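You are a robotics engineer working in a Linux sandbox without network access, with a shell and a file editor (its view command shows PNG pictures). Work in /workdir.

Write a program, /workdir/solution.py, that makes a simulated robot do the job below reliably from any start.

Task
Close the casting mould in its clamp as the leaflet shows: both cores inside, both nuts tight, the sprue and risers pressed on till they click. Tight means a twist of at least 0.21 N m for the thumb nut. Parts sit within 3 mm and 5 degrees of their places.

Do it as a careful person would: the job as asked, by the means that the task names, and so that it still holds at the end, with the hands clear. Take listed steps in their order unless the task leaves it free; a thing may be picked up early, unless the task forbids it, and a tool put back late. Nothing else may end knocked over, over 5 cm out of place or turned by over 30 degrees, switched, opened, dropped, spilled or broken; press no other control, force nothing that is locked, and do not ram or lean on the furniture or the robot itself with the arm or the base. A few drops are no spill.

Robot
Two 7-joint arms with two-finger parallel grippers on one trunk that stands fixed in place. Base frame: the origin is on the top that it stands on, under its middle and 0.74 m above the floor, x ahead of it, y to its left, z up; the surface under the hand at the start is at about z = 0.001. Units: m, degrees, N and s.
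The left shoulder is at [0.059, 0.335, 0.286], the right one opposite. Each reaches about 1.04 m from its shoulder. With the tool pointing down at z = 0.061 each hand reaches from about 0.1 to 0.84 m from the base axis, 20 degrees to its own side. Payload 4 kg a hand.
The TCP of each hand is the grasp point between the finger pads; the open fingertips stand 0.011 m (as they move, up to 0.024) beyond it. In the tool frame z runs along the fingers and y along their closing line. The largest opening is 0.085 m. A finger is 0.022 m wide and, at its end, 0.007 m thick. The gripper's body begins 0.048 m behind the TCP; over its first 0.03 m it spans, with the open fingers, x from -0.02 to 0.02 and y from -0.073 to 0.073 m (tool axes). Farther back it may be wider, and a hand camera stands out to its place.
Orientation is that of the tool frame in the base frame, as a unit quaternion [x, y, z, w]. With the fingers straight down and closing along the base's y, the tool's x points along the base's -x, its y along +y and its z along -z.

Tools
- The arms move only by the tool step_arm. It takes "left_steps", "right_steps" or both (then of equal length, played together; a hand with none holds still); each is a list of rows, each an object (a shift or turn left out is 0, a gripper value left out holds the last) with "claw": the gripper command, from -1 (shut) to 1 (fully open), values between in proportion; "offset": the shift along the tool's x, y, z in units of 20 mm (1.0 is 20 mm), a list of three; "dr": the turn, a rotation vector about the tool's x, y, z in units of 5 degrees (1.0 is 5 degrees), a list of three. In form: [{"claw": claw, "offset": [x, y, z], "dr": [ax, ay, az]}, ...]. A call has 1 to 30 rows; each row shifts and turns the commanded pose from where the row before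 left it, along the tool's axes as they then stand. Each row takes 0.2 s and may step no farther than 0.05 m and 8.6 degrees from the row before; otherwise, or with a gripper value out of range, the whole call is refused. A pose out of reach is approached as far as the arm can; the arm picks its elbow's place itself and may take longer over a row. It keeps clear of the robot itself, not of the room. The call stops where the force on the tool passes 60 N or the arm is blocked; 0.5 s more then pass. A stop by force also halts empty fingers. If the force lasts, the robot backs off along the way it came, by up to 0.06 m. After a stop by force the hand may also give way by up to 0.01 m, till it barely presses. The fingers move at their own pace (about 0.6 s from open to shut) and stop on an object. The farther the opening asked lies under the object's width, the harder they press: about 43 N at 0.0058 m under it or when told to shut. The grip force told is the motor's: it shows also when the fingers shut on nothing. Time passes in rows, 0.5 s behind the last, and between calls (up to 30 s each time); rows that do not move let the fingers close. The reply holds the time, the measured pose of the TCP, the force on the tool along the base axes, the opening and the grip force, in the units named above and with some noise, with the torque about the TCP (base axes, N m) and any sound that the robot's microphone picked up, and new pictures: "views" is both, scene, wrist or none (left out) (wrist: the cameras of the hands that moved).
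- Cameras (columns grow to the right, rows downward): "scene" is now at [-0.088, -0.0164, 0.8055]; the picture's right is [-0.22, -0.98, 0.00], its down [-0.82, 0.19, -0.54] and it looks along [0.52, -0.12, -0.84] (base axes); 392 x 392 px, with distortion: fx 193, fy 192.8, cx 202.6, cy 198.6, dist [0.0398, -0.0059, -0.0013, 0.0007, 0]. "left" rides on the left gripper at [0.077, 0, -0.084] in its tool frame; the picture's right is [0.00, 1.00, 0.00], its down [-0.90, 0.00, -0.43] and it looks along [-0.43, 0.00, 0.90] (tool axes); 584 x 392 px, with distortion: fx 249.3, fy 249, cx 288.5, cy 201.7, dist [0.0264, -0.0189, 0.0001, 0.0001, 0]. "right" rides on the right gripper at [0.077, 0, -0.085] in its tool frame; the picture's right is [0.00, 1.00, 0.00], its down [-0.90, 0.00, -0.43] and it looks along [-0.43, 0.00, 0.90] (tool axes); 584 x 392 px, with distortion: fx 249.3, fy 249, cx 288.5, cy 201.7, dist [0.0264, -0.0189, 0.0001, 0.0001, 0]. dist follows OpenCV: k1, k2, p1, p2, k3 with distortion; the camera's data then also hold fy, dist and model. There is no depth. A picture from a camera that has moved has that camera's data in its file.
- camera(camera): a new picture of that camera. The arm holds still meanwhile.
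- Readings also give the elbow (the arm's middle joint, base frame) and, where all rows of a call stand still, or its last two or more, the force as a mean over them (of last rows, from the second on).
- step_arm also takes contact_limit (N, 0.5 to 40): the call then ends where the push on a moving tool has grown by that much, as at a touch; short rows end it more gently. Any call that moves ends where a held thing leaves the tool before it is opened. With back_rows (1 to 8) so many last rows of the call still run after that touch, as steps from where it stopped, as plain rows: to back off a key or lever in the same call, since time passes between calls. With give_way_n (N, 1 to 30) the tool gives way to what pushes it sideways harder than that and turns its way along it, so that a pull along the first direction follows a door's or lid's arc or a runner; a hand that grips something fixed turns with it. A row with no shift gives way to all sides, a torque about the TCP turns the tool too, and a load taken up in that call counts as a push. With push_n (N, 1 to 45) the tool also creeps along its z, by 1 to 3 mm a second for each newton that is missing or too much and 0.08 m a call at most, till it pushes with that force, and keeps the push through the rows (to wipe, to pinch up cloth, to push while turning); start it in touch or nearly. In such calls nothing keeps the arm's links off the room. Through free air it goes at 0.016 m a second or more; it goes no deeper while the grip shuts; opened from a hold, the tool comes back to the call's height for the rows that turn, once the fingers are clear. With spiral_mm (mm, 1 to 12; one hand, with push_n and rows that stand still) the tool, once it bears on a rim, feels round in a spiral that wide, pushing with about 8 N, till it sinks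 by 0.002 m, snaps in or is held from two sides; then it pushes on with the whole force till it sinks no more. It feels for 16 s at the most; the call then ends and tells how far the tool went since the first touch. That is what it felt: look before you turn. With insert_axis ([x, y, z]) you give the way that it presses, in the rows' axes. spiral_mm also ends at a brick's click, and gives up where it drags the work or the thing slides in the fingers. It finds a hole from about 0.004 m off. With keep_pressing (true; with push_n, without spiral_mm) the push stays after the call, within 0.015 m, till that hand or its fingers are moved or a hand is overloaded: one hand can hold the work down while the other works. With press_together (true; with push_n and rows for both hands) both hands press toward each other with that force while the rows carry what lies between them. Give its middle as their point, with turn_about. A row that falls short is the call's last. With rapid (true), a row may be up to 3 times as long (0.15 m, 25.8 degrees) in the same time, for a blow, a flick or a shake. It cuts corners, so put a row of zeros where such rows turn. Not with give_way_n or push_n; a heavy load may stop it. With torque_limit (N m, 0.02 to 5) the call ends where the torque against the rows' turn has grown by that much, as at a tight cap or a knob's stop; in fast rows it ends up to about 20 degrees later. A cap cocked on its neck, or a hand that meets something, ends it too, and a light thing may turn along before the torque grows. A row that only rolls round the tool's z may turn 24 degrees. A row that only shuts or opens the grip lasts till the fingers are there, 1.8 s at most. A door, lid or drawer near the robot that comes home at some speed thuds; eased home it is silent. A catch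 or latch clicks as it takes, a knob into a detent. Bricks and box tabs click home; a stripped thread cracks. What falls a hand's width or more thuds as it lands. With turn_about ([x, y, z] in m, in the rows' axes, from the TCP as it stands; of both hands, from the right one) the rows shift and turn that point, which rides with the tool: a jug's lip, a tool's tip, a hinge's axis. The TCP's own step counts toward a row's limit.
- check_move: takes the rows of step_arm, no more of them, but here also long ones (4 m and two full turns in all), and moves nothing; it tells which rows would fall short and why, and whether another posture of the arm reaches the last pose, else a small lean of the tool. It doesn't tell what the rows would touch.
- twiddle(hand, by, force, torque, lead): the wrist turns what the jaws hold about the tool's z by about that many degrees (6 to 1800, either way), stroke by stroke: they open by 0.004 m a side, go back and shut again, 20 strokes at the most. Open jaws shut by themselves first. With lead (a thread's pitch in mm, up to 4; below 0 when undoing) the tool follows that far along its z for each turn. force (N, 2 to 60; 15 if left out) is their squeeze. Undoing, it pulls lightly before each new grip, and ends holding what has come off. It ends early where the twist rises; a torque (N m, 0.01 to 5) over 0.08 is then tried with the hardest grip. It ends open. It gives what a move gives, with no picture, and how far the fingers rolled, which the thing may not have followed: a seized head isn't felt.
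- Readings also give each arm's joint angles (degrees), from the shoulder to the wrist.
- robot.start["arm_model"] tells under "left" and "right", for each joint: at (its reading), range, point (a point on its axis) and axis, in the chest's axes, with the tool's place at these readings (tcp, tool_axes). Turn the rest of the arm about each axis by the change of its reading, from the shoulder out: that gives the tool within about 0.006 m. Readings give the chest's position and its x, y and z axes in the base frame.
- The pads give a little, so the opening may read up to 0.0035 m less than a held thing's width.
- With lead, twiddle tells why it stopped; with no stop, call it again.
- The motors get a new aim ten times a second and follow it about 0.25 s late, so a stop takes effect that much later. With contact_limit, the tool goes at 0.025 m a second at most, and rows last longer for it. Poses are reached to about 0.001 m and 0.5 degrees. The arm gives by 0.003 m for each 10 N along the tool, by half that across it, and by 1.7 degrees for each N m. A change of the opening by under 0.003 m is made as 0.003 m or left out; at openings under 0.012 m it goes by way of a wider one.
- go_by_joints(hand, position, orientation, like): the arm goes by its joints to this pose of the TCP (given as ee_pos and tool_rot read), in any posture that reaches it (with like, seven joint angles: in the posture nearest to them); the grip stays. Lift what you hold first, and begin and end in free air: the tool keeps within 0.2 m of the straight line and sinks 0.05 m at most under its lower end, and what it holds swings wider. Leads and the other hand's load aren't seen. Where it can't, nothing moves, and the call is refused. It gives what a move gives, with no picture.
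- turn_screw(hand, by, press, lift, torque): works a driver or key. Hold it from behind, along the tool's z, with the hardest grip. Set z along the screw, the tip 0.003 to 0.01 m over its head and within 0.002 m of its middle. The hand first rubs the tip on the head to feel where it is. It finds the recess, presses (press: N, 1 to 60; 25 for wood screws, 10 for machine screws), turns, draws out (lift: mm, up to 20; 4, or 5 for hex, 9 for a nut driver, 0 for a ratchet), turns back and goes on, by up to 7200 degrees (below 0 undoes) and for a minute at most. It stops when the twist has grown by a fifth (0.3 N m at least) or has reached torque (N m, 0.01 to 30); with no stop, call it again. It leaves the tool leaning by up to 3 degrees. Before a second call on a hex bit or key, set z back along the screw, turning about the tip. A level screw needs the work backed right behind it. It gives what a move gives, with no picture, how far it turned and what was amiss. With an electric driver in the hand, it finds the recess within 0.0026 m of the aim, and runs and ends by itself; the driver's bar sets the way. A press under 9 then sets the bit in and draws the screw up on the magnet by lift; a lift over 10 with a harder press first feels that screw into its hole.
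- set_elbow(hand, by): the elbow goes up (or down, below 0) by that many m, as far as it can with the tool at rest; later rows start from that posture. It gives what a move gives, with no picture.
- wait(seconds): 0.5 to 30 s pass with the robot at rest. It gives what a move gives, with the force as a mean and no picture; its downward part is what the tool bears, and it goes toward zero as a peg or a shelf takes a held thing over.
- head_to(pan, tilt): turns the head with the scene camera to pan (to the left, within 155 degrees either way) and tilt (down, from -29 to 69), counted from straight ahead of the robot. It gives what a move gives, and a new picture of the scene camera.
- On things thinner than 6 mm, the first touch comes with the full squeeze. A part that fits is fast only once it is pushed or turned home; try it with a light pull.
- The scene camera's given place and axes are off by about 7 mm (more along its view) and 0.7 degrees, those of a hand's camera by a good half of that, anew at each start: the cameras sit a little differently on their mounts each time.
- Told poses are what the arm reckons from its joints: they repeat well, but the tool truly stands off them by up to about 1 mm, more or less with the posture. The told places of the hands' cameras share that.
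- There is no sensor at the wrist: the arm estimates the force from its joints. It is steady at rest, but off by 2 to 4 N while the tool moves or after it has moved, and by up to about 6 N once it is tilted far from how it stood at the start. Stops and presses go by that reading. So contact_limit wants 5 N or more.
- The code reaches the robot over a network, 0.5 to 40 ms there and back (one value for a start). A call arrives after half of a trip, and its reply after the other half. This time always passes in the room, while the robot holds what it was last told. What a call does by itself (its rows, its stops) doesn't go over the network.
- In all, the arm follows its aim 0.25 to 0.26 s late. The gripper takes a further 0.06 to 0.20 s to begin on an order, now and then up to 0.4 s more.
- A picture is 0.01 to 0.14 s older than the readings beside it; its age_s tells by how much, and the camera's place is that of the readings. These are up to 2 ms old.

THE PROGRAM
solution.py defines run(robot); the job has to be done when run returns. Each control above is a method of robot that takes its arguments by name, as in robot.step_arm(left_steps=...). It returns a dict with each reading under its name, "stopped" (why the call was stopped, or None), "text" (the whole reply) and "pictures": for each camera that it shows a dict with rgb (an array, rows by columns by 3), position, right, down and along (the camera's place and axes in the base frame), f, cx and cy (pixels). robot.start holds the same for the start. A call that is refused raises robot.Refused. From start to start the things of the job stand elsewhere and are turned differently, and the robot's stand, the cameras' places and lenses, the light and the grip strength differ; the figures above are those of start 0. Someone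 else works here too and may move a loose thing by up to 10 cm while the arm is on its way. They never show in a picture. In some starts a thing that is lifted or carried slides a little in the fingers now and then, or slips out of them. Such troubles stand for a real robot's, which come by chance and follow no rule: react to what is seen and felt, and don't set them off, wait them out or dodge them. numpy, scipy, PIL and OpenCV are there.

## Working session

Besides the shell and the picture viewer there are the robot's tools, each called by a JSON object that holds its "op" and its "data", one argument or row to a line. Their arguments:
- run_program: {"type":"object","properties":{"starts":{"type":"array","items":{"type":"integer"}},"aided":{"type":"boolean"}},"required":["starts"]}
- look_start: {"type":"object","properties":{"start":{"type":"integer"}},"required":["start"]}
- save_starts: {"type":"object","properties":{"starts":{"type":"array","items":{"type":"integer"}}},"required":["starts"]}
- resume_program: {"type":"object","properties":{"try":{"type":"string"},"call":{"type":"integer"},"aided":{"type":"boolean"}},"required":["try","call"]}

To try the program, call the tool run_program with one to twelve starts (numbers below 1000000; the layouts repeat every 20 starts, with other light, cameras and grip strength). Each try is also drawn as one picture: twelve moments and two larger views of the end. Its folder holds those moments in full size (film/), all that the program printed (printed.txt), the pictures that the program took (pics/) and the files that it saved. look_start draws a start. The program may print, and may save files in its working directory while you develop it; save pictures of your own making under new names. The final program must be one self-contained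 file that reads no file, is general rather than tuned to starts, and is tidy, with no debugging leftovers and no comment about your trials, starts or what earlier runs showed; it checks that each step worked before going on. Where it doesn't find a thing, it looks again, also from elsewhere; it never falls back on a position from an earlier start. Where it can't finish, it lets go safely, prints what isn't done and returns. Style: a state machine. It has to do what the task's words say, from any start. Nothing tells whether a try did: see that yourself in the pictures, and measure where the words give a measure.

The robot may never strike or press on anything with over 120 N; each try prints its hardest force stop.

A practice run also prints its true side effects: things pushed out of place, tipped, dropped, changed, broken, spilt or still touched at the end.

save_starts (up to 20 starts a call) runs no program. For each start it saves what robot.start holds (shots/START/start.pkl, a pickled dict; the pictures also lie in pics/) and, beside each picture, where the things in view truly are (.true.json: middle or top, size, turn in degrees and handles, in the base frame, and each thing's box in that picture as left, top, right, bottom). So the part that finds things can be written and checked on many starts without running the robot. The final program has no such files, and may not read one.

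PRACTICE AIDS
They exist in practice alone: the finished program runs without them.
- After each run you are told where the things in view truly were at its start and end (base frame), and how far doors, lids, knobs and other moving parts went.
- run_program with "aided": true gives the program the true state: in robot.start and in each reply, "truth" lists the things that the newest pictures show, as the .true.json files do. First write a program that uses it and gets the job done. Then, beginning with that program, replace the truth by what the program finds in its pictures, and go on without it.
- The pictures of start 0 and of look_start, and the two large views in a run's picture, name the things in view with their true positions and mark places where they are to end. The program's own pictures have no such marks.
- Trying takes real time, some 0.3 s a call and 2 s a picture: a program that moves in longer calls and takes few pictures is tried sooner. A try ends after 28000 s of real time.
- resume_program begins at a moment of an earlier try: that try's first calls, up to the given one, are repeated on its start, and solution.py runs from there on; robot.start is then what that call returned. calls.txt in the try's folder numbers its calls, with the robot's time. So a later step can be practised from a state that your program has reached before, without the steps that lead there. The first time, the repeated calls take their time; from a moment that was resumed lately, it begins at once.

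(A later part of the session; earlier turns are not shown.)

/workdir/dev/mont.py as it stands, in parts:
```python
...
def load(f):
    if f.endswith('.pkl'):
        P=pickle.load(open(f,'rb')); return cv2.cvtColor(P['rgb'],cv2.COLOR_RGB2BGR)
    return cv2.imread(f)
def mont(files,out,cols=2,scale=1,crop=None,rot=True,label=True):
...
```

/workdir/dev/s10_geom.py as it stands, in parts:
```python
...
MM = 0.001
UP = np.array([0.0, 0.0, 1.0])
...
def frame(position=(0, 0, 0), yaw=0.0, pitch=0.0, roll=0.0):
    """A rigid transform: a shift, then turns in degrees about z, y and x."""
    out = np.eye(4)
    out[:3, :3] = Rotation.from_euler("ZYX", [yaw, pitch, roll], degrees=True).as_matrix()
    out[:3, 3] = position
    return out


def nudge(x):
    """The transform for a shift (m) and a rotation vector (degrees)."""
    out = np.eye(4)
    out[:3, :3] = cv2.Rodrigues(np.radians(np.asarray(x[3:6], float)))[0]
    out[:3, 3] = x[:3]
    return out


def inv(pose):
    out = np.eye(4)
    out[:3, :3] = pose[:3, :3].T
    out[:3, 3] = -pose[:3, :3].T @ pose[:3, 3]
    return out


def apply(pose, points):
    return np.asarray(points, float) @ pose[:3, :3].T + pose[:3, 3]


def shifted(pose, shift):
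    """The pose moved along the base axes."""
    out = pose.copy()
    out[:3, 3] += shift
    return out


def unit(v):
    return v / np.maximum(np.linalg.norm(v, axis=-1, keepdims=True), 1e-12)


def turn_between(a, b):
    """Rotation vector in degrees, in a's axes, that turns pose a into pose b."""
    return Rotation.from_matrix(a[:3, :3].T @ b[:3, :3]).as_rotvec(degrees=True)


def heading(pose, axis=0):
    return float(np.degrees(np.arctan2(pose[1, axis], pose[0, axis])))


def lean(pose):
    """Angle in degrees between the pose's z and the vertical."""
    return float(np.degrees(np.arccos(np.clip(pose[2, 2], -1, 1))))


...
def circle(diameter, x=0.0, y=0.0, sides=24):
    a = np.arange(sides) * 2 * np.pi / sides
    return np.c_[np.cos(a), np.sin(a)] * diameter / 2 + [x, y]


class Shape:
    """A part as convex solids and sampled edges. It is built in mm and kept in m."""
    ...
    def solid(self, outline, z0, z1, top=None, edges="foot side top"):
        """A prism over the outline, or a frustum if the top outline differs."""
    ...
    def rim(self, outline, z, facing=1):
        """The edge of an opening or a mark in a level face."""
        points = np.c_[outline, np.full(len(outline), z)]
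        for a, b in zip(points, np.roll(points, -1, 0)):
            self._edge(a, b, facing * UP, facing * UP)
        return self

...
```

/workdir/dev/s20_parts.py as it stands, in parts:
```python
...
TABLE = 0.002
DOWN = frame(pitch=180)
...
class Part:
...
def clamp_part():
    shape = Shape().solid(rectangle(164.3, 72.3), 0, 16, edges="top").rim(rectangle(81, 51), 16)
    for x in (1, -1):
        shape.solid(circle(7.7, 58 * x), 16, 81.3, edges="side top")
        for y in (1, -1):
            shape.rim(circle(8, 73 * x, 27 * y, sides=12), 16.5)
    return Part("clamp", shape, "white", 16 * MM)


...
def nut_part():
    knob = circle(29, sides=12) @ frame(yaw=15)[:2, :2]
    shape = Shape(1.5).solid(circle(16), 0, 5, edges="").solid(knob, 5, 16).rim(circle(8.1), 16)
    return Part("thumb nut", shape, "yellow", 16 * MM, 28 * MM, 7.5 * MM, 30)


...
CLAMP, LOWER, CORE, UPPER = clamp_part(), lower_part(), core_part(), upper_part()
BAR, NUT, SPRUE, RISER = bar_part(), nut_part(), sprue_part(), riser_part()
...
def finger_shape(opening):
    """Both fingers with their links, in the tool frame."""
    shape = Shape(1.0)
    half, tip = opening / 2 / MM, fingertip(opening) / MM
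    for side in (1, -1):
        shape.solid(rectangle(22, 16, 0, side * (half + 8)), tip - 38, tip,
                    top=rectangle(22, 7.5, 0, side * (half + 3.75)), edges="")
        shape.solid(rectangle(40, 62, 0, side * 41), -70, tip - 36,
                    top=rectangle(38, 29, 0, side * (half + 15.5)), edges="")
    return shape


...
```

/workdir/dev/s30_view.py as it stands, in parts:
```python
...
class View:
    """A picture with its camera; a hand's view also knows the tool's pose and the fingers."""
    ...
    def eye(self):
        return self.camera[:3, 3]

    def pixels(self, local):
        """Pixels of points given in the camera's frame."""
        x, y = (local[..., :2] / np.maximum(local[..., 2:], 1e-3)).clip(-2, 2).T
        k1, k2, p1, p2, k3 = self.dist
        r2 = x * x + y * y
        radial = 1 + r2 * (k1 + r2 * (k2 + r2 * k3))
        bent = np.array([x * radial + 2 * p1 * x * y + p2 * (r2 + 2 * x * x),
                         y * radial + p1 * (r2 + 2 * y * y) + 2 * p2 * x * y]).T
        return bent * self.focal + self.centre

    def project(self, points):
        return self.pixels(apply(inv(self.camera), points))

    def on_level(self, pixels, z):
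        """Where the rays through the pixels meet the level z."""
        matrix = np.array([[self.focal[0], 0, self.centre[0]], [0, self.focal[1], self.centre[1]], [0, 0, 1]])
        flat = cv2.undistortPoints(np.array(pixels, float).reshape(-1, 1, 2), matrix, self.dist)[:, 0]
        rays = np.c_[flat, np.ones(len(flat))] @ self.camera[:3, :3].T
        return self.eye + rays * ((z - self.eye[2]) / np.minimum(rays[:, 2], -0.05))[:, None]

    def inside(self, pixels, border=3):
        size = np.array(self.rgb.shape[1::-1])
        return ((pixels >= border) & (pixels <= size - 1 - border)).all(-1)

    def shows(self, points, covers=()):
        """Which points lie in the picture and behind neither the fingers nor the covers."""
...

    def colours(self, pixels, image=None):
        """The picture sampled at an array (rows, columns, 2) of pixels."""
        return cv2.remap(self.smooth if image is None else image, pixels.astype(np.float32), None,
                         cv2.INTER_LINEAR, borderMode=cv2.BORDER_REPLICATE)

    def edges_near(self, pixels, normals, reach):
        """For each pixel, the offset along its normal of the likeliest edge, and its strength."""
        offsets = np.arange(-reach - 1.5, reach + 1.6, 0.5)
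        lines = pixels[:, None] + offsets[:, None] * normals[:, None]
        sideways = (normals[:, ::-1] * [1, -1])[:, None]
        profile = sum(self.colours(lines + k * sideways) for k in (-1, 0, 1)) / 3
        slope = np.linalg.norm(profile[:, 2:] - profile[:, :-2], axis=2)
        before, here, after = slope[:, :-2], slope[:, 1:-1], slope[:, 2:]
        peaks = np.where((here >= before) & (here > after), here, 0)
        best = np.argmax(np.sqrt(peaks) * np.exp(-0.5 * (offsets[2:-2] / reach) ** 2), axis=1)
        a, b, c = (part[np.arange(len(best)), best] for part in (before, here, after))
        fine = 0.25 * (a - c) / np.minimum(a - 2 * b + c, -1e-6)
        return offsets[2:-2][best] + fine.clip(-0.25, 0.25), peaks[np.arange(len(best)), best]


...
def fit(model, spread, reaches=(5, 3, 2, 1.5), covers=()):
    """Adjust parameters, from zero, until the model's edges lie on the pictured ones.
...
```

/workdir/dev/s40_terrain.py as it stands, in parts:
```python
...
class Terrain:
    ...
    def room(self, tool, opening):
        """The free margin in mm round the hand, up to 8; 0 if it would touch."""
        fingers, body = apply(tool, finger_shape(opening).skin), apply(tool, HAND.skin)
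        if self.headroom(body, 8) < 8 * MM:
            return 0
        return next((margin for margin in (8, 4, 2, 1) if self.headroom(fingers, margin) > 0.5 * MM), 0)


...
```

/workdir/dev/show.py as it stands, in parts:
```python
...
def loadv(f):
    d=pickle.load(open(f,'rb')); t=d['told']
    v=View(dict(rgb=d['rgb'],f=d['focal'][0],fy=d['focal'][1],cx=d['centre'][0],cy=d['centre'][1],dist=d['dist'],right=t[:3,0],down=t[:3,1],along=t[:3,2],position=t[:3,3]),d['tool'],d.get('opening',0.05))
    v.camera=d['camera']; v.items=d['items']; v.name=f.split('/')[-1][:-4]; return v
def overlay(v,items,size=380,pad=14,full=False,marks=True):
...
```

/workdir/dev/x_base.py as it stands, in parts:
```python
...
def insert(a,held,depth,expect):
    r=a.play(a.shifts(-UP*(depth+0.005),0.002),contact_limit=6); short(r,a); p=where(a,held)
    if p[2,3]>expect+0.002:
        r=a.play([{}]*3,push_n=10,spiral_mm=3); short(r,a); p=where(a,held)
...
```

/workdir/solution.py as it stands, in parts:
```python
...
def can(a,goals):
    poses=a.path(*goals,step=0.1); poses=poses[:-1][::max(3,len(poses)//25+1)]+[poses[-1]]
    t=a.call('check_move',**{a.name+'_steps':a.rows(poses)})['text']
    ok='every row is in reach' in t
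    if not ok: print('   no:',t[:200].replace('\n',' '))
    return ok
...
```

View /workdir/a.png

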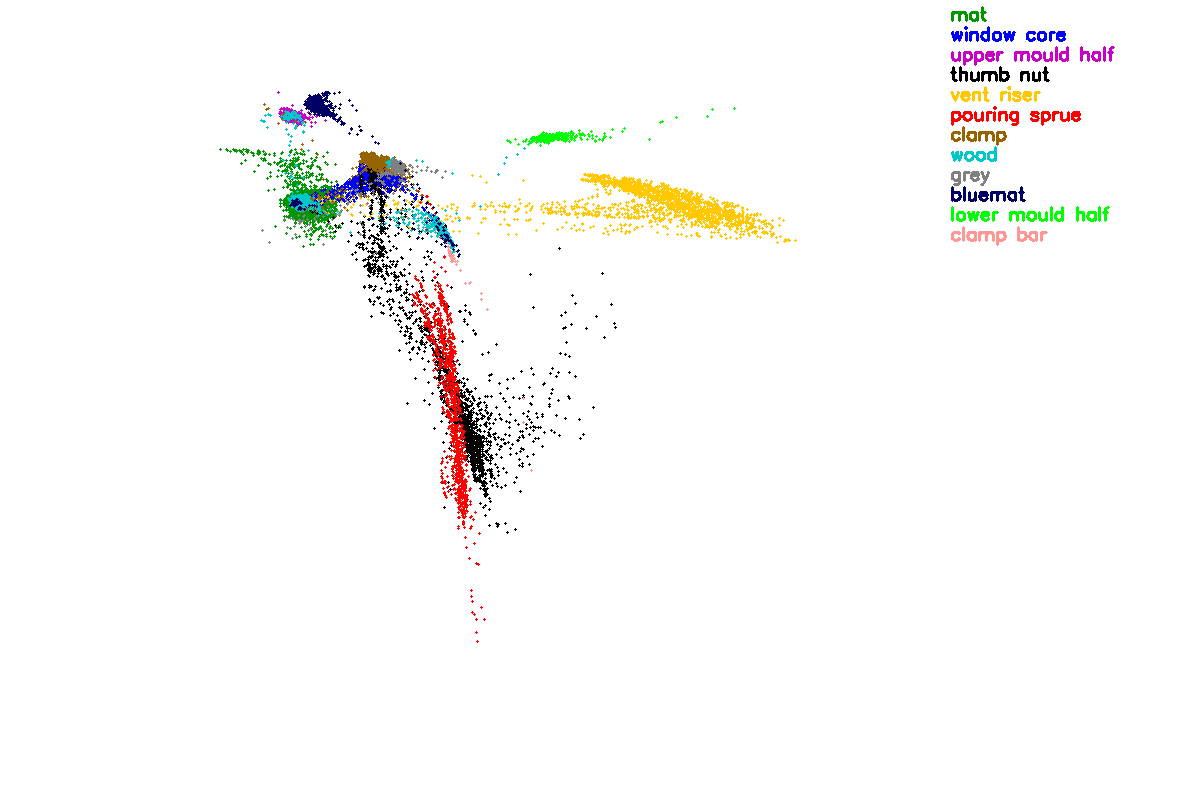

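```bash
cd /workdir; grep -n "align(\|insert(" runs/007_start0/solution.py | tail -8; grep -n "LOWER,\|UPPER,\|BAR," runs/007_start0/solution.py | tail -8 | cut -c1-260; grep -n "in clamp\|settled\|placed" runs/007_start0/printed.txt | cut -c1-120
cat > dev/s50_arm.py <<'E'


# ---------------------------------------------------------------- arms

class Trouble(Exception):
    """A step did not go as planned."""


def tool_pose(position, yaw, tilt=0.0):
    """The tool pointing down, its camera toward the robot at yaw 0; tilt raises the camera's side."""
    return frame(position, yaw, tilt) @ DOWN


def tool_yaw(pose):
    return heading(pose, 1) - 90


class Arm:
    """One arm with its gripper and camera."""

    WRIST = np.array([0, 0, -0.31])

    def __init__(self, robot, readings, name):
        self.robot, self.readings, self.name = robot, readings, name
        self.side = 1 if name == "left" else -1
        self.shoulder = np.array(readings["chest position"]) + readings["arm_model"][name]["point"][1]
        self.rest = self.above(self.shoulder + [0.25, 0.22 * self.side, 0.08])
        self.mount = np.eye(4)  # correction of the camera's told pose

    def read(self, what):
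        return self.readings[f"{self.name}_{what}"]

    @property
    def pose(self):
        out = np.eye(4)
        out[:3, :3] = Rotation.from_quat(self.read("tool_rot")).as_matrix()
        out[:3, 3] = self.read("ee_pos")
        return out

    def call(self, method, **arguments):
        reply = getattr(self.robot, method)(**arguments)
        self.readings.update(reply)
        return reply

    def look(self):
        picture = self.call("camera", camera=self.name)["pictures"][self.name]
        view = View(picture, self.pose, self.read("opening"))
        view.camera = view.told @ self.mount
        return view

    def polar(self, pose):
        """The wrist's level distance and bearing from the shoulder, and the twist.

        The twist is the tool's yaw counted from where its camera faces the shoulder,
        which the last joint cannot pass.
        """
        x, y, _ = apply(pose, self.WRIST) - self.shoulder
        bearing = np.degrees(np.arctan2(y, x))
        return np.array([np.hypot(x, y), bearing, (tool_yaw(pose) - bearing) % 360])

    def above(self, position, twist=180):
        """The tool pointing down at a position with the given twist."""
        return tool_pose(position, self.polar(tool_pose(position, 0))[1] + twist)

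    def strain(self, pose):
        """How awkward a pose is for this arm; infinite if it is not to be tried."""
        radius, bearing, twist = self.polar(pose)
        span = np.linalg.norm(apply(pose, self.WRIST) - self.shoulder)
        freedom = 150 if lean(pose) > 160 else 50
        if radius < 0.26 or span > 0.71 or abs(twist - 180) > freedom or abs(bearing) > 90:
            return np.inf
        return 20 * ((twist - 180) / freedom) ** 2 + 30 * ((radius - 0.46) / 0.22) ** 4

    def line(self, start, goal, step=0.035):
        """Poses from start to goal: the wrist swings round the shoulder and turns the way it can."""
        first, last = self.polar(start), self.polar(goal)
        a, b = frame(yaw=-first[1:].sum()) @ start, frame(yaw=-last[1:].sum()) @ goal
        tilt, change = turn_between(a, b), last - first
        length = np.linalg.norm(goal[:3, 3] - start[:3, 3]) * 1.15
        count = int(max(length / step, (abs(change[1:].sum()) + np.linalg.norm(tilt)) / 8, abs(change[1]) / 4)) + 1
        poses = []
        for share in np.arange(1, count + 1) / count:
            radius, bearing, twist = first + share * change
            pose = frame(yaw=bearing + twist) @ a @ nudge(np.r_[0, 0, 0, tilt * share])
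            pose[:3, 3] = self.shoulder + apply(frame(yaw=bearing), [radius, 0, 0]) - pose[:3, :3] @ self.WRIST
            pose[2, 3] = start[2, 3] + share * (goal[2, 3] - start[2, 3])
            poses.append(pose)
        return poses

    def rows(self, poses):
        """The rows that lead from the first pose through the others."""
        return [{"offset": (apply(inv(a), b[:3, 3]) / 0.02).tolist(), "dr": (turn_between(a, b) / 5).tolist()}
                for a, b in zip(poses, poses[1:])]

    def path(self, goals, step=0.035):
        """Poses from the present one through the goals, pausing at each so that no corner is cut."""
        poses = [self.pose]
        for goal in goals:
            if np.abs(goal - poses[-1]).max() > 1e-4:
                poses += self.line(poses[-1], goal, step) + [goal]
        return poses

    def can_move(self, goals):
        poses = self.path(goals)
        coarse = poses[:-1:max(3, len(poses) // 28 + 1)] + poses[-1:]
        reply = self.robot.check_move(**{f"{self.name}_steps": self.rows(coarse)})
        return "fall short" not in reply["text"]

    def play(self, rows, **options):
        for first in range(0, len(rows), 30):
            reply = self.call("step_arm", **{f"{self.name}_steps": rows[first:first + 30]}, **options)
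            if reply["stopped"]:
                break
        return reply

    def move(self, goals, step=0.035):
        reply = self.play(self.rows(self.path(goals, step)) or [{}])
        short = np.linalg.norm(self.pose[:3, 3] - goals[-1][:3, 3])
        if reply["stopped"] or short > 0.006 or np.linalg.norm(turn_between(self.pose, goals[-1])) > 3:
            raise Trouble(f"the {self.name} arm fell short of its goal ({reply['stopped']})")

    def lift(self, height, step=0.015, **options):
        """Go straight up, or down if the height is below zero."""
        count = int(abs(height) / step) + 1
        row = {"offset": (self.pose[2, :3] * height / count / 0.02).tolist()}
        return self.play([row] * count + [{}], **options)

    def settle(self, goal, point=(0, 0, 0), tolerance=0.25 * MM, tries=4):
        """Bring a point of the tool to its goal; tiny steps only take effect as part of a hop."""
        for _ in range(tries):
            pose = self.pose
            error, turn = apply(goal, point) - apply(pose, point), turn_between(pose, goal)
            if np.linalg.norm(error[:2]) < tolerance and abs(error[2]) < 0.8 * MM and np.linalg.norm(turn) < 0.45:
                return
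            aim = goal
            if np.linalg.norm(error) < 1.2 * MM and np.linalg.norm(turn) < 0.7:
                aim = pose @ nudge(0.7 * np.r_[apply(inv(pose), goal[:3, 3]), turn])
            hop = UP * 3 * MM
            poses = [pose, shifted(pose, hop), *self.line(shifted(pose, hop), shifted(aim, hop), 0.01)]
            self.play(self.rows(poses + [shifted(aim, hop / 2), aim]))

    def grip(self, opening):
        """Drive the jaws to an opening; 0 shuts them with the full squeeze."""
        self.play([{"claw": float(np.clip(opening / 0.0425 - 1, -1, 1))}])

    def go_home(self):
        """Go to the resting place in the posture that all other moves begin from."""
        if self.pose[2, 3] < self.rest[2, 3] - 0.02:
            self.lift(self.rest[2, 3] - self.pose[2, 3], 0.035)
        self.call("go_by_joints", hand=self.name, position=self.rest[:3, 3].tolist(),
                  orientation=Rotation.from_matrix(self.rest[:3, :3]).as_quat().tolist(),
                  like=[41, 5, 0, 100, 0, 75, 0])
E
cat > dev/x_data.py <<'E'

import pickle
np.set_printoptions(precision=2,suppress=True,linewidth=170)
N=[0]
def keep(a,name):
    v=a.look(); pickle.dump(dict(rgb=v.rgb,focal=v.focal,centre=v.centre,dist=v.dist,told=v.told,camera=v.camera,tool=v.tool,opening=a.read('opening'),items=[],truth=a.readings.get('truth')),open(f'v{N[0]:03d}_{name}_{a.name}.pkl','wb')); N[0]+=1
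def run(robot):
    R=dict(robot.start); L=Arm(robot,R,'left'); A=Arm(robot,R,'right')
    for a in (L,A): a.go_home()
    J=[L.read('joint angles'),A.read('joint angles')]
    L.move([tool_pose([.34,0,.32],180)]); keep(L,'first')
    tr=R['truth']; tr=tr['things'] if isinstance(tr,dict) else tr
    lf=[t for t in tr if t['name']=='mould leaflet']
    c=np.array([lf[0]['centre'][0]-.254,lf[0]['centre'][1],0]) if lf else np.array([.34,0,0])
    for a in (L,A):
        a.move([tool_pose(c+[0,0,.32],180)]); keep(a,'high')
        for dx in (0,):
            g=tool_pose(c+[0,-.13*a.side,.2],180)
            if np.isfinite(a.strain(g)): a.move([g]); keep(a,'low')
        if a is A:
          for w,z in ((50,.15),(135,.12),(225,.15),(310,.12)):
            a.move([a.above(c+[0,0,z],w)@frame([-.02,0,0])]); keep(a,'cal')
        if a is L: a.move([a.rest])
    print(J,R['t'])
E
cat dev/s10_geom.py dev/s20_parts.py dev/s30_view.py dev/s40_terrain.py dev/s50_arm.py dev/x_data.py > solution.py; python3 -c "import solution"
```

```text
562:def align(a,part,held,seat,entry,placed,want=180,yaws=None):
584:def insert(a,held,depth,expect):
606:        held=align(a,part,held,frame(seat),entry,placed,want=220)
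607:        insert(a,held,entry+0.002,seat[2])
230:CLAMP, LOWER, CORE, UPPER = clamp_part(), lower_part(), core_part(), upper_part()
231:BAR, NUT, SPRUE, RISER = bar_part(), nut_part(), sprue_part(), riser_part()
602:    for part,pose,seat,entry in [(LOWER,frame([.232,.109,TABLE],-102),[0,0,.010],.006),(CORE,frame([.284,-.008,TABLE],-108),[.012,0,.022],.006),(CORE,frame([.329,.09,TABLE],-66),[-.012,0,.022],.006),
603:            (UPPER,frame([.375,.165,TABLE],159),[0,0,.0295],.016),(BAR,frame([.216,-.109,TABLE],13),[0,0,.058],.0233)]:
11:   settled [-0.55  0.19 -0.  ] [-0.31  0.25  0.17]
13:   in clamp [-0.07  0.01 13.69] yaw -179.98 lean 0.22
15:   in clamp [-1.99  1.18  8.43] yaw -179.98 lean 1.57
17: placed 0.94 [-0.17  0.49  9.97] yaw 179.97 lean 0.03
28:   settled [ 0.26  0.62 -0.22] [ 0.04 -0.06 -0.31]
30:   in clamp [12.83 -0.15 27.38] yaw -90.31 lean 0.23
32:   in clamp [10.33 -0.41 21.28] yaw -90.15 lean 0.99
34: placed 0.98 [11.16 -0.38 22.32] yaw -89.93 lean 1.48
46:   settled [-0.29  0.3   0.44] [ 0.04  0.11 -0.05]
48:   in clamp [-11.8   -0.01  25.94] yaw 179.95 lean 0.11
50:   in clamp [-12.87  -0.01  20.77] yaw 179.78 lean 1.76
52: placed 0.83 [-11.86   0.17  21.43] yaw -179.87 lean 0.94
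65:   settled [0.09 0.14 0.51] [-0.01  0.11 -0.13]
67:   in clamp [ 0.84 -0.38 38.61] yaw 179.87 lean 0.11
69:   in clamp [ 0.16 -0.38 29.92] yaw 179.15 lean 1.65
71: placed 0.93 [-0.25 -0.07 31.16] yaw 178.90 lean 1.49
85:   settled [-0.13 -0.18  0.24] [-0.19  0.01  0.13]
87:   in clamp [ 1.15  0.37 58.04] yaw 0.13 lean 0.28
89: placed 0.85 [ 0.8   0.61 57.53] yaw 0.15 lean 0.34
```

{"op": "run_program", "data": {
  "starts": [14,1,6],
  "aided": true
}}

```text
start 14: the program ran to its end; ended at 51 s after 22 calls; force stops 0; side effects: none; picture: runs/013_start14/film.png
truly, at the start (base frame, m): lower mould half middle [0.245, 0.017, 0.014], turned -85.0 degrees; window core middle [0.314, -0.224, 0.014], turned -40.0 degrees; window core middle [0.441, -0.289, 0.014], turned -150.0 degrees; upper mould half middle [0.433, 0.021, 0.016], turned 4.0 degrees; clamp bar middle [0.206, -0.313, 0.011], turned -129.0 degrees; thumb nut middle [0.238, -0.072, 0.01], turned 164.0 degrees; vent riser middle [0.411, -0.229, 0.009], turned -58.0 degrees; thumb nut middle [0.221, -0.189, 0.01], turned -121.0 degrees; pouring sprue middle [0.32, 0.031, 0.017], turned 38.0 degrees; model poplar tree middle [0.333, -0.561, 0.039], turned -85.0 degrees; mould leaflet middle [0.592, -0.105, 0.133], turned -90.0 degrees; stone window wall middle [0.248, -0.541, 0.026], turned -92.0 degrees; loft floor middle [0.393, -0.446, 0.019], turned -87.0 degrees; sluice gate middle [0.298, -0.426, 0.022], turned -94.0 degrees; stone door wall middle [0.198, -0.541, 0.026], turned -88.0 degrees; watermill leaflet middle [0.592, -0.731, 0.133], turned -90.0 degrees
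truly, at the end (base frame, m): lower mould half middle [0.245, 0.017, 0.014], turned -85.0 degrees; window core middle [0.314, -0.224, 0.014], turned -40.0 degrees; window core middle [0.441, -0.289, 0.014], turned -150.0 degrees; upper mould half middle [0.433, 0.021, 0.016], turned 4.0 degrees; clamp bar middle [0.206, -0.313, 0.011], turned -129.0 degrees; thumb nut middle [0.238, -0.072, 0.01], turned 164.0 degrees; vent riser middle [0.411, -0.229, 0.009], turned -58.0 degrees; thumb nut middle [0.221, -0.189, 0.01], turned -121.0 degrees; vent riser middle [0.211, -0.125, 0.009], turned 1.0 degrees; pouring sprue middle [0.32, 0.031, 0.017], turned 38.0 degrees; mould leaflet middle [0.592, -0.105, 0.133], turned -90.0 degrees; short stone wall middle [0.228, -0.401, 0.026], turned 0.0 degrees; sluice gate middle [0.298, -0.426, 0.022], turned -94.0 degrees; model coal wagon middle [0.368, 0.225, 0.016], turned -94.0 degrees; loft floor middle [0.393, -0.446, 0.019], turned -87.0 degrees; scenic river base middle [0.343, 0.535, 0.01], turned -90.0 degrees
[[3.4, 3.1, 48.5, 93.4, -2.3, 84.4, 4.0], [-7.1, 2.3, 37.3, 93.8, -1.2, 84.2, 2.9]] 50.7

start 1: the program ran to its end; ended at 50 s after 22 calls; force stops 0; side effects: none; picture: runs/013_start1/film.png
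truly, at the start (base frame, m): lower mould half middle [0.184, 0.303, 0.014], turned 150.0 degrees; window core middle [0.211, -0.089, 0.014], turned -98.0 degrees; upper mould half middle [0.35, 0.23, 0.016], turned -102.0 degrees; clamp bar middle [0.111, -0.091, 0.011], turned 91.0 degrees; thumb nut middle [0.176, 0.168, 0.01], turned -152.0 degrees; vent riser middle [0.373, 0.095, 0.009], turned 42.0 degrees; thumb nut middle [0.161, 0.038, 0.01], turned -46.0 degrees; vent riser middle [0.373, -0.043, 0.009], turned 37.0 degrees; pouring sprue middle [0.308, -0.085, 0.017], turned 162.0 degrees; mould leaflet middle [0.548, 0.108, 0.133], turned -89.0 degrees; loft floor middle [0.343, -0.246, 0.019], turned -87.0 degrees; sluice gate middle [0.248, -0.226, 0.022], turned -94.0 degrees; model coal wagon middle [0.318, 0.425, 0.016], turned -94.0 degrees; model railway signal middle [0.393, 0.449, 0.028], turned -90.0 degrees; short stone wall middle [0.178, -0.201, 0.026], turned 0.0 degrees; short stone wall middle [0.178, -0.251, 0.026], turned 0.0 degrees
truly, at the end (base frame, m): lower mould half middle [0.184, 0.303, 0.014], turned 150.0 degrees; window core middle [0.11, 0.051, 0.012], turned -24.0 degrees; window core middle [0.211, -0.089, 0.014], turned -98.0 degrees; upper mould half middle [0.35, 0.23, 0.016], turned -102.0 degrees; clamp bar middle [0.111, -0.091, 0.011], turned 91.0 degrees; thumb nut middle [0.176, 0.168, 0.01], turned -152.0 degrees; vent riser middle [0.373, 0.095, 0.009], turned 42.0 degrees; thumb nut middle [0.161, 0.038, 0.01], turned -46.0 degrees; vent riser middle [0.373, -0.043, 0.009], turned 37.0 degrees; pouring sprue middle [0.308, -0.085, 0.017], turned 162.0 degrees; mould leaflet middle [0.548, 0.108,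 0.133], turned -89.0 degrees; model coal wagon middle [0.318, 0.425, 0.016], turned -94.0 degrees; model steam engine middle [0.318, 0.525, 0.022], turned -85.0 degrees; short stone wall middle [0.178, -0.201, 0.026], turned 0.0 degrees; sluice gate middle [0.248, -0.226, 0.022], turned -94.0 degrees; model railway signal middle [0.393, 0.449, 0.028], turned -90.0 degrees
[[2.5, 2.3, 45.7, 94.0, -1.6, 84.2, 2.1], [-1.7, 3.3, 43.4, 93.2, -2.2, 84.6, 4.2]] 49.9

start 6: the program ran to its end; ended at 51 s after 22 calls; force stops 0; side effects: none; picture: runs/013_start6/film.png
truly, at the start (base frame, m): lower mould half middle [0.228, 0.096, 0.014], turned -58.0 degrees; window core middle [0.358, -0.244, 0.014], turned -147.0 degrees; window core middle [0.452, -0.134, 0.014], turned -126.0 degrees; upper mould half middle [0.341, 0.074, 0.016], turned -59.0 degrees; clamp bar middle [0.217, -0.188, 0.011], turned -79.0 degrees; thumb nut middle [0.41, -0.354, 0.008], turned -84.0 degrees; vent riser middle [0.237, -0.06, 0.009], turned -164.0 degrees; thumb nut middle [0.413, -0.087, 0.01], turned -32.0 degrees; vent riser middle [0.436, -0.203, 0.009], turned 145.0 degrees; pouring sprue middle [0.434, -0.006, 0.017], turned 106.0 degrees; loft floor middle [0.393, -0.446, 0.019], turned -87.0 degrees; sluice gate middle [0.298, -0.426, 0.022], turned -94.0 degrees; short stone wall middle [0.228, -0.401, 0.026], turned 0.0 degrees; model poplar tree middle [0.333, -0.561, 0.039], turned -85.0 degrees; short stone wall middle [0.228, -0.451, 0.026], turned 0.0 degrees; mould leaflet middle [0.601, -0.132, 0.133], turned -90.0 degrees
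truly, at the end (base frame, m): lower mould half middle [0.228, 0.096, 0.014], turned -58.0 degrees; window core middle [0.358, -0.244, 0.014], turned -147.0 degrees; window core middle [0.452, -0.134, 0.014], turned -126.0 degrees; upper mould half middle [0.341, 0.074, 0.016], turned -59.0 degrees; clamp bar middle [0.217, -0.188, 0.011], turned -79.0 degrees; thumb nut middle [0.41, -0.354, 0.008], turned -84.0 degrees; vent riser middle [0.237, -0.06, 0.009], turned -164.0 degrees; thumb nut middle [0.413, -0.087, 0.01], turned -32.0 degrees; vent riser middle [0.436, -0.203, 0.009], turned 145.0 degrees; pouring sprue middle [0.434, -0.006, 0.017], turned 106.0 degrees; mould leaflet middle [0.601, -0.132, 0.133], turned -90.0 degrees; short stone wall middle [0.228, -0.401, 0.026], turned 0.0 degrees; sluice gate middle [0.298, -0.426, 0.022], turned -94.0 degrees; loft floor middle [0.393, -0.446, 0.019], turned -87.0 degrees; short stone wall middle [0.228, -0.451, 0.026], turned 0.0 degrees; scenic river base middle [0.343, 0.535, 0.01], turned -90.0 degrees
[[-4.0, 3.1, 40.4, 93.3, -1.6, 84.3, 3.3], [0.6, 2.5, 43.8, 93.7, -1.6, 84.4, 2.2]] 50.8
```

```bash
cd /workdir; python3 - <<'E'
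s=open('dev/s30_view.py').read()
s=s.replace('''        x, y = (local[..., :2] / np.maximum(local[..., 2:], 1e-3)).clip(-2, 2).T
''','''        depth = np.maximum(local[..., 2], 1e-3)
        x, y = (local[..., 0] / depth).clip(-2, 2), (local[..., 1] / depth).clip(-2, 2)
''').replace('''        bent = np.array([x * radial + 2 * p1 * x * y + p2 * (r2 + 2 * x * x),
                         y * radial + p1 * (r2 + 2 * y * y) + 2 * p2 * x * y]).T
''','''        bent = np.stack([x * radial + 2 * p1 * x * y + p2 * (r2 + 2 * x * x),
                         y * radial + p1 * (r2 + 2 * y * y) + 2 * p2 * x * y], -1)
''')
a=s.index("    def on_level"); b=s.index("    def inside")
s=s[:a]+s[b:]
a=s.index("    def colours"); b=s.index("    def edges_near")
s=s[:a]+'''    def colours(self, pixels):
        """The picture sampled at an array of pixels; black outside it."""
        flat = np.resize(pixels.astype(np.float32), (pixels.size // 2000 + 1, 1000, 2))
        found = cv2.remap(self.smooth, flat, None, cv2.INTER_LINEAR).reshape(-1, 3)
        return found[:pixels.size // 2].reshape(*pixels.shape[:-1], 3)

'''+s[b:]
s=s.replace("def inside(self, pixels, border=3)","def inside(self, pixels, border=6)")
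open('dev/s30_view.py','w').write(s)
s=open('dev/s20_parts.py').read()
s=s.replace('shape = Shape(1.5).solid(circle(16), 0, 5, edges="").solid(knob, 5, 16).rim(circle(8.1), 16)','shape = Shape(1.5).solid(circle(16), 0, 5, edges="foot side").solid(knob, 5, 16)\n    shape.rim(circle(8.1), 16).rim(circle(8.1), 0, facing=-1)')
s=s.replace('shape = Shape(1.0)\n    half','shape = Shape(1.5)\n    half')
s=s.replace('"yellow", 16 * MM','"brass", 16 * MM')
open('dev/s20_parts.py','w').write(s)
E
cat > dev/s35_find.py <<'E'


# ---------------------------------------------------------------- finding things

# Ranges of log(red / green), log(blue / green) and log(brightness); a colour may have several.
COLOURS = {
    "green": [((-0.45, -0.14), (-0.33, -0.05), (3.0, 5.2))],
    "white": [((-0.10, 0.16), (-0.28, 0.12), (4.9, 6.0))],
    "blue": [((-0.60, -0.10), (0.08, 0.55), (4.6, 6.0))],
    "pink": [((0.25, 1.30), (-0.02, 0.35), (3.5, 6.0))],
    "red": [((0.50, 2.50), (-0.60, -0.02), (3.5, 6.0))],
    "tan": [((0.12, 0.50), (-0.90, -0.25), (4.0, 6.0))],
    "yellow": [((0.05, 0.70), (-3.00, -0.55), (3.0, 6.0))],
    "brass": [((0.05, 0.70), (-3.00, -0.55), (3.0, 6.0)), ((-0.05, 0.20), (-1.00, -0.10), (5.25, 6.0))],
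}


def tint(colours, name):
    """How well each colour goes by the name, from 0 to 1."""
    red, green, blue = np.moveaxis(np.log(colours + 8), -1, 0)
    traits = ((red - green, 0.08), (blue - green, 0.08), ((red + green + blue) / 3, 0.4))
    best = 0
    for ranges in COLOURS[name]:
        outside = [np.maximum(low - value, value - high) / soft for (value, soft), (low, high) in zip(traits, ranges)]
        best = np.maximum(best, (1 - np.maximum.reduce(outside)).clip(0, 1))
    return best


@dataclass(eq=False)
class Thing:
    """A part at a pose, and how well the pictures bear that out, from 0 to 1."""
    part: Part
    pose: np.ndarray
    score: float = 0.0

    @property
    def middle(self):
        return apply(self.pose, [0, 0, self.part.height / 2])

    @property
    def upright(self):
        return lean(self.pose) < 30


def resting(part, pose):
    """The pose moved so that the part rests on z = 0 with its middle over the origin."""
    middle = Thing(part, pose).middle
    return shifted(pose, -np.r_[middle[:2], apply(pose, np.vstack(part.shape.hulls))[:, 2].min()])


def rests(part, pitches):
    """The part's ways to rest for each pitch, each as its poses all the way round."""
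    for pitch in pitches:
        lying = pitch % 180 != 0
        step = np.degrees(5 * MM / np.linalg.norm(np.ptp(part.shape.skin, axis=0)))
        yaws = np.arange(0, 360 if lying else part.period or 1, step)
        yield np.array([frame(yaw=yaw) @ resting(part, frame(pitch=pitch)) for yaw in yaws])


def outline_match(view, part, poses, reach, count=None):
    """For each pose, how much of the outline has the part's colour within and another without."""
    samples = part.shape.samples[(part.shape.samples[:, 6:9] != part.shape.samples[:, 9:12]).any(1)]
    if count:
        samples = samples[::len(samples) // count + 1]
    local = inv(view.camera) @ poses
    turn, shift = local[:, :3, :3], local[:, :3, 3]
    eyes = -np.einsum("nji,nj->ni", turn, shift)
    front_a, front_b = (eyes @ samples[:, k:k + 3].T > (samples[:, k:k + 3] * samples[:, :3]).sum(1) for k in (6, 9))
    which, index = np.nonzero(front_a != front_b)
    points, tangents, outward = samples[index, :3], samples[index, 3:6], samples[index, 6:9] + samples[index, 9:12]
    across = unit(np.cross(tangents, points - eyes[which]))
    across *= reach * np.sign((across * outward).sum(1, keepdims=True))
    inner, outer = (view.pixels(np.einsum("nij,nj->ni", turn[which], points + side * across) + shift[which])
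                    for side in (-1, 1))
    within, without = view.colours(inner), view.colours(outer)
    contrast = np.linalg.norm(np.log((within + 8) / (without + 8)), axis=1) / 0.3
    good = tint(within, part.colour) * contrast.clip(0, 1) * view.inside(outer, 0)
    return np.bincount(which, good, len(poses)) / np.bincount(which, minlength=len(poses)).clip(1)


def judge(views, thing, support, covers):
    """Score a fitted thing by its edges and colour; little of it in sight counts as nothing."""
    shape, shares = thing.part.shape, []
    for view in views:
        points = apply(thing.pose, shape.skin[::len(shape.skin) // 300 + 1])
        points = thing.middle + 0.85 * (points - thing.middle)
        shown = view.shows(points, covers)
        colour = tint(view.colours(view.project(points[shown])), thing.part.colour)
        shares.append(colour.mean() if shown.mean() > 0.3 else 0.0)
    thing.score = support * min(1.0, min(shares) / 0.9)
    return thing


def refine(views, thing, spread, covers=(), reaches=(3, 2, 1.5)):
    """Fit the thing; spread is how far it may be off: sideways, in height (mm), in tilt, in yaw."""
    pivot = frame(thing.middle)
    rest = inv(pivot) @ thing.pose
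    side, height, tilt, yaw = spread
    x, support = fit(lambda x: [(view, thing.part.shape, pivot @ nudge(x) @ rest, view.camera) for view in views],
                     [side * MM, side * MM, height * MM, tilt, tilt, yaw], reaches, covers)
    return judge(views, Thing(thing.part, pivot @ nudge(x) @ rest), support, covers)


def grid(x0, x1, y0, y1, step):
    """Points on the table."""
    x, y = np.meshgrid(np.arange(x0, x1, step), np.arange(y0, y1, step), indexing="ij")
    return np.c_[x.ravel(), y.ravel(), np.full(x.size, TABLE)]


def search(view, part, pitches, places, covers=()):
    """The likeliest sightings of the part resting at any of the places."""
    found = []
    for poses in rests(part, pitches):
        ring = np.c_[circle(0.7 * part.width, sides=6), np.full(6, 2 * Thing(part, poses[0]).middle[2])]
        ring[:, 2] -= part.width / 4 * (lean(poses[0]) % 180 > 1)
        near = places[tint(view.colours(view.project(places[:, None] + ring)), part.colour).mean(1) > 0.4]
        tried = np.repeat(poses[None], len(near), 0)
        tried[:, :, :3, 3] += near[:, None]
        tried = tried.reshape(-1, 4, 4)
        for count, keep in ((20, 15000), (100, 2000)):
            if len(tried) > keep:
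                batches = np.array_split(tried, len(tried) // 5000 + 1)
                scores = np.concatenate([outline_match(view, part, some, 3 * MM, count) for some in batches])
                tried = tried[np.argsort(-scores)[:keep]]
        scores = outline_match(view, part, tried, 2.2 * MM) if len(tried) else np.zeros(1)
        for _ in range(5):
            if scores.max() < 0.4:
                break
            best = Thing(part, tried[scores.argmax()])
            found.append(refine([view], best, (2, 0.7, 0.3, 5), covers, (4, 2, 1.5)))
            middles = tried[:, :3, 3] + tried[:, :3, 2] * part.height / 2
            scores[np.linalg.norm(middles - best.middle, axis=1) < 0.8 * part.width] = 0
    return found


def distinct(things):
    """The things, best first, without those that take up a better one's room."""
    kept = []
    for thing in sorted(things, key=lambda thing: -thing.score):
        if all(np.linalg.norm((thing.middle - other.middle)[:2]) > 0.45 * (thing.part.width + other.part.width)
               for other in kept):
            kept.append(thing)
    return kept
E
python3 - <<'E'
s=open('/workdir/dev/s20_parts.py').read()
s=s.replace('return Part("clamp", shape, "white", 16 * MM)','return Part("clamp", shape, "white", 16 * MM, 72 * MM)')
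open('/workdir/dev/s20_parts.py','w').write(s)
E
cat > dev/tfind.py <<'E'
import sys,time,json,pickle,glob
sys.path.insert(0,'/workdir/dev')
from show import *
exec(open('/workdir/dev/s35_find.py').read())
np.set_printoptions(precision=2,suppress=True,linewidth=170)
N={'lower mould half':LOWER,'upper mould half':UPPER,'window core':CORE,'clamp bar':BAR,'thumb nut':NUT,'vent riser':RISER,'pouring sprue':SPRUE}
PIT={LOWER.name:(0,),UPPER.name:(0,),BAR.name:(0,),CORE.name:(0,90),NUT.name:(0,90,180),SPRUE.name:(0,90,180),RISER.name:(0,93.8,180)}
ims=[]
for f in sys.argv[1:]:
    v=loadv(f); T=pickle.load(open(f,'rb'))['truth']; T=T['things'] if isinstance(T,dict) else T
    t0=time.time(); C=distinct(search(v,CLAMP,(0,),grid(.15,.55,-.35,.35,.004))); t1=time.time()
    print(f[-30:],'clamp',[(c.pose[:2,3]*1e3,round(heading(c.pose),1),round(c.score,2)) for c in C[:3]],'%.1f'%(t1-t0))
    c=C[0].pose[:3,3]; F=[]; tt=[]
    for p in N.values():
        t0=time.time(); F+=search(v,p,PIT[p.name],grid(.06,c[0]+.16,c[1]-.34,c[1]+.34,.003),[(CLAMP.shape,C[0].pose)]); tt.append(time.time()-t0)
    D=distinct(F); out=[]; used=set()
    for d in D:
        m=[(np.linalg.norm(d.middle[:2]-t['centre'][:2]),i) for i,t in enumerate(T) if N.get(t['name']) is d.part]
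        e,i=min(m+[(1,-1)]); ok=e<.01 and abs(T[i]['tilt']-lean(d.pose))<20
        if ok: used.add(i)
        riv=max([o.score for o in F if o is not d and np.linalg.norm((o.middle-d.middle)[:2])<.015]+[0])
        if ok or d.score>.35: out.append('%s%s %.2f(%.2f)%s'%('' if ok else 'FALSE ',d.part.name[:5],d.score,riv,'' if ok else ' %s p%.0f'%(d.middle[:2],lean(d.pose))))
    print('   ',', '.join(out),'| missed',[t['name'] for i,t in enumerate(T) if t['name'] in N and i not in used],np.array(tt))
    ims.append(overlay(v,[(d.part.name,d.pose) for d in [C[0]]+D if d.score>.45],700,0,True))
mont(ims[:6],'/workdir/a.png',2,rot=False)
E
cd dev; python3 tfind.py ../runs/013_start*/v00[0-2]*.pkl
```

```text
013_start1/v000_first_left.pkl clamp [(array([286.08,  93.63]), 89.7, 0.86), (array([454.64, 125.08]), 93.2, np.float32(0.2))] 1.3
    thumb 0.95(0.71), thumb 0.94(0.71), riser 0.91(0.58), lower 0.91(0.00), riser 0.90(0.82), clamp 0.84(0.00), FALSE core 0.79(0.00) [0.32 0.02] p0, FALSE core 0.77(0.00) [0.26 0.02] p0, sprue 0.73(0.44), FALSE core 0.67(0.00) [0.15 0.42] p90, FALSE sprue 0.67(0.57) [0.32 0.43] p90, FALSE thumb 0.64(0.58) [ 0.33 -0.23] p180, FALSE sprue 0.62(0.59) [ 0.36 -0.23] p90, FALSE riser 0.58(0.91) [0.37 0.08] p180, upper 0.56(0.00), FALSE riser 0.53(0.90) [ 0.38 -0.04] p180, FALSE clamp 0.45(0.00) [ 0.1  -0.03] p0 | missed ['window core', 'window core'] [0.63 0.82 1.57 2.64 1.08 0.48 0.78]
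/013_start1/v001_high_left.pkl clamp [(array([285.79,  92.1 ]), 89.8, 0.82)] 0.9
    sprue 1.00(0.41), riser 0.98(0.81), thumb 0.97(0.73), thumb 0.92(0.65), upper 0.89(0.00), riser 0.88(0.52), lower 0.88(0.00), FALSE core 0.87(0.00) [0.26 0.17] p0, clamp 0.85(0.00), core 0.83(0.60), FALSE core 0.73(0.00) [0.15 0.4 ] p90, FALSE core 0.63(0.00) [0.32 0.02] p0, FALSE riser 0.63(0.98) [0.38 0.1 ] p0, FALSE sprue 0.62(0.57) [0.32 0.43] p180, FALSE sprue 0.58(0.56) [ 0.36 -0.24] p90, FALSE sprue 0.51(0.50) [ 0.32 -0.24] p90, FALSE riser 0.49(0.88) [ 0.38 -0.04] p180, FALSE clamp 0.38(0.00) [ 0.1  -0.03] p0 | missed ['window core'] [0.61 0.87 1.5  2.93 1.01 0.39 0.78]
s/013_start1/v002_low_left.pkl clamp [(array([286.73,  93.63]), 89.8, 0.85)] 0.7
    riser 0.99(0.52), riser 0.97(0.45), thumb 0.96(0.52), lower 0.92(0.00), thumb 0.90(0.66), sprue 0.90(0.35), core 0.79(0.00), clamp 0.77(0.00), FALSE sprue 0.68(0.48) [ 0.33 -0.22] p90, FALSE core 0.67(0.00) [0.32 0.02] p0, FALSE thumb 0.65(0.53) [ 0.36 -0.23] p0, FALSE upper 0.61(0.00) [0.35 0.25] p0, FALSE riser 0.54(0.00) [0.19 0.28] p94, FALSE riser 0.45(0.97) [0.36 0.09] p0, FALSE riser 0.35(0.00) [0.21 0.28] p94, FALSE clamp 0.35(0.00) [ 0.09 -0.03] p0 | missed ['window core', 'upper mould half'] [0.6  0.77 1.18 2.22 1.22 0.5  0.79]
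13_start14/v000_first_left.pkl clamp [(array([ 340.47, -106.06]), 90.6, 0.87)] 1.0
    upper 1.00(0.00), lower 0.99(0.00), thumb 0.98(0.71), clamp 0.96(0.00), FALSE core 0.95(0.00) [ 0.31 -0.03] p0, riser 0.95(0.50), thumb 0.95(0.68), sprue 0.90(0.52), core 0.75(0.00), FALSE core 0.64(0.00) [ 0.37 -0.03] p0, FALSE sprue 0.63(0.58) [0.37 0.23] p180, FALSE core 0.60(0.00) [0.2 0.2] p90, riser 0.57(0.46), FALSE core 0.56(0.00) [0.2  0.23] p90, FALSE thumb 0.48(0.48) [ 0.38 -0.43] p0, FALSE riser 0.42(0.46) [ 0.23 -0.13] p94, FALSE riser 0.35(0.45) [ 0.41 -0.21] p180 | missed ['window core'] [0.56 0.65 1.55 3.96 1.64 0.46 0.62]
013_start14/v001_high_left.pkl clamp [(array([ 340.  , -105.81]), 90.3, 0.78), (array([229.75, 246.45]), 89.5, np.float32(0.35)), (array([224.03, 179.16]), 84.6, np.float32(0.17))] 1.5
    sprue 0.99(0.46), core 0.97(0.00), thumb 0.96(0.72), clamp 0.95(0.00), upper 0.95(0.00), riser 0.93(0.64), thumb 0.92(0.70), core 0.91(0.47), lower 0.89(0.00), FALSE core 0.84(0.76) [0.2  0.22] p90, FALSE core 0.77(0.75) [ 0.44 -0.44] p90, FALSE core 0.73(0.72) [0.2 0.2] p90, FALSE sprue 0.68(0.64) [0.37 0.23] p180, FALSE riser 0.64(0.93) [ 0.41 -0.22] p0, FALSE thumb 0.58(0.57) [ 0.41 -0.43] p180, FALSE riser 0.58(0.55) [ 0.21 -0.13] p180, FALSE sprue 0.55(0.52) [ 0.38 -0.43] p90, FALSE riser 0.41(0.58) [ 0.23 -0.13] p180, FALSE upper 0.38(0.00) [ 0.47 -0.4 ] p0, FALSE riser 0.37(0.55) [ 0.2  -0.13] p94 | missed ['vent riser'] [0.6  0.95 1.94 4.24 1.8  0.43 0.65]
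/013_start14/v002_low_left.pkl clamp [(array([ 339.11, -105.31]), 90.2, 0.85)] 0.7
    core 1.00(0.00), riser 1.00(0.55), lower 0.98(0.00), thumb 0.95(0.49), sprue 0.94(0.45), thumb 0.94(0.67), core 0.88(0.00), clamp 0.88(0.00), FALSE core 0.70(0.00) [ 0.37 -0.18] p0, riser 0.66(0.38), FALSE thumb 0.63(0.62) [ 0.41 -0.42] p0, FALSE sprue 0.59(0.54) [ 0.4  -0.44] p180, FALSE thumb 0.51(0.58) [ 0.38 -0.42] p0, FALSE riser 0.44(0.42) [ 0.22 -0.13] p180, FALSE riser 0.42(0.44) [ 0.22 -0.12] p94, FALSE riser 0.37(0.44) [ 0.23 -0.13] p180, FALSE riser 0.36(1.00) [ 0.42 -0.24] p0, FALSE core 0.35(0.00) [ 0.31 -0.14] p0 | missed ['upper mould half'] [0.59 0.57 1.16 3.69 1.14 0.5  0.63]
013_start6/v000_first_left.pkl clamp [(array([ 337.05, -105.9 ]), 90.4, 0.86)] 0.9
    thumb 1.00(0.77), sprue 1.00(0.49), riser 0.98(0.80), clamp 0.95(0.00), thumb 0.95(0.67), upper 0.88(0.00), lower 0.87(0.00), FALSE core 0.87(0.00) [ 0.31 -0.03] p0, core 0.87(0.00), FALSE riser 0.80(0.98) [ 0.25 -0.06] p0, FALSE core 0.78(0.00) [ 0.37 -0.03] p0, FALSE core 0.68(0.57) [0.2  0.21] p90, FALSE thumb 0.61(0.60) [0.36 0.22] p90, FALSE sprue 0.60(0.55) [ 0.38 -0.43] p90, FALSE core 0.57(0.68) [0.2  0.22] p90, riser 0.55(0.42), FALSE riser 0.40(0.42) [ 0.43 -0.19] p180 | missed ['window core'] [0.58 0.67 1.35 3.91 0.88 0.47 0.64]
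/013_start6/v001_high_left.pkl clamp [(array([ 336.41, -105.72]), 90.5, 0.87), (array([222.28, 228.88]), 86.5, np.float32(0.15))] 1.0
    core 1.00(0.00), thumb 0.99(0.71), lower 0.97(0.00), clamp 0.97(0.00), riser 0.91(0.72), sprue 0.88(0.52), riser 0.88(0.48), FALSE core 0.85(0.00) [ 0.31 -0.03] p0, FALSE core 0.74(0.00) [ 0.37 -0.18] p0, FALSE riser 0.66(0.91) [ 0.43 -0.19] p180, FALSE upper 0.65(0.00) [0.33 0.08] p0, FALSE sprue 0.64(0.56) [0.36 0.23] p90, FALSE core 0.63(0.62) [0.2  0.21] p90, FALSE thumb 0.62(0.59) [ 0.41 -0.42] p0, FALSE core 0.62(0.63) [0.2  0.23] p90, FALSE sprue 0.56(0.54) [ 0.38 -0.43] p90, FALSE riser 0.48(0.88) [ 0.25 -0.06] p180, core 0.44(0.00), FALSE core 0.43(0.00) [ 0.4  -0.08] p0 | missed ['upper mould half', 'thumb nut'] [0.53 0.76 1.5  4.13 0.9  0.47 0.66]
s/013_start6/v002_low_left.pkl clamp [(array([ 335.53, -106.45]), 90.4, 0.84)] 0.7
    lower 1.00(0.00), thumb 0.91(0.54), riser 0.90(0.52), clamp 0.89(0.00), core 0.88(0.00), thumb 0.83(0.47), riser 0.74(0.27), core 0.59(0.00), FALSE thumb 0.58(0.55) [ 0.41 -0.42] p90, FALSE sprue 0.53(0.48) [ 0.39 -0.44] p0, sprue 0.50(0.39), FALSE core 0.49(0.00) [ 0.31 -0.13] p0, FALSE thumb 0.48(0.53) [ 0.38 -0.41] p90, FALSE riser 0.47(0.32) [ 0.43 -0.4 ] p0, FALSE riser 0.37(0.90) [ 0.44 -0.21] p180 | missed ['upper mould half'] [0.56 0.55 1.08 3.59 0.98 0.57 0.58]
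```

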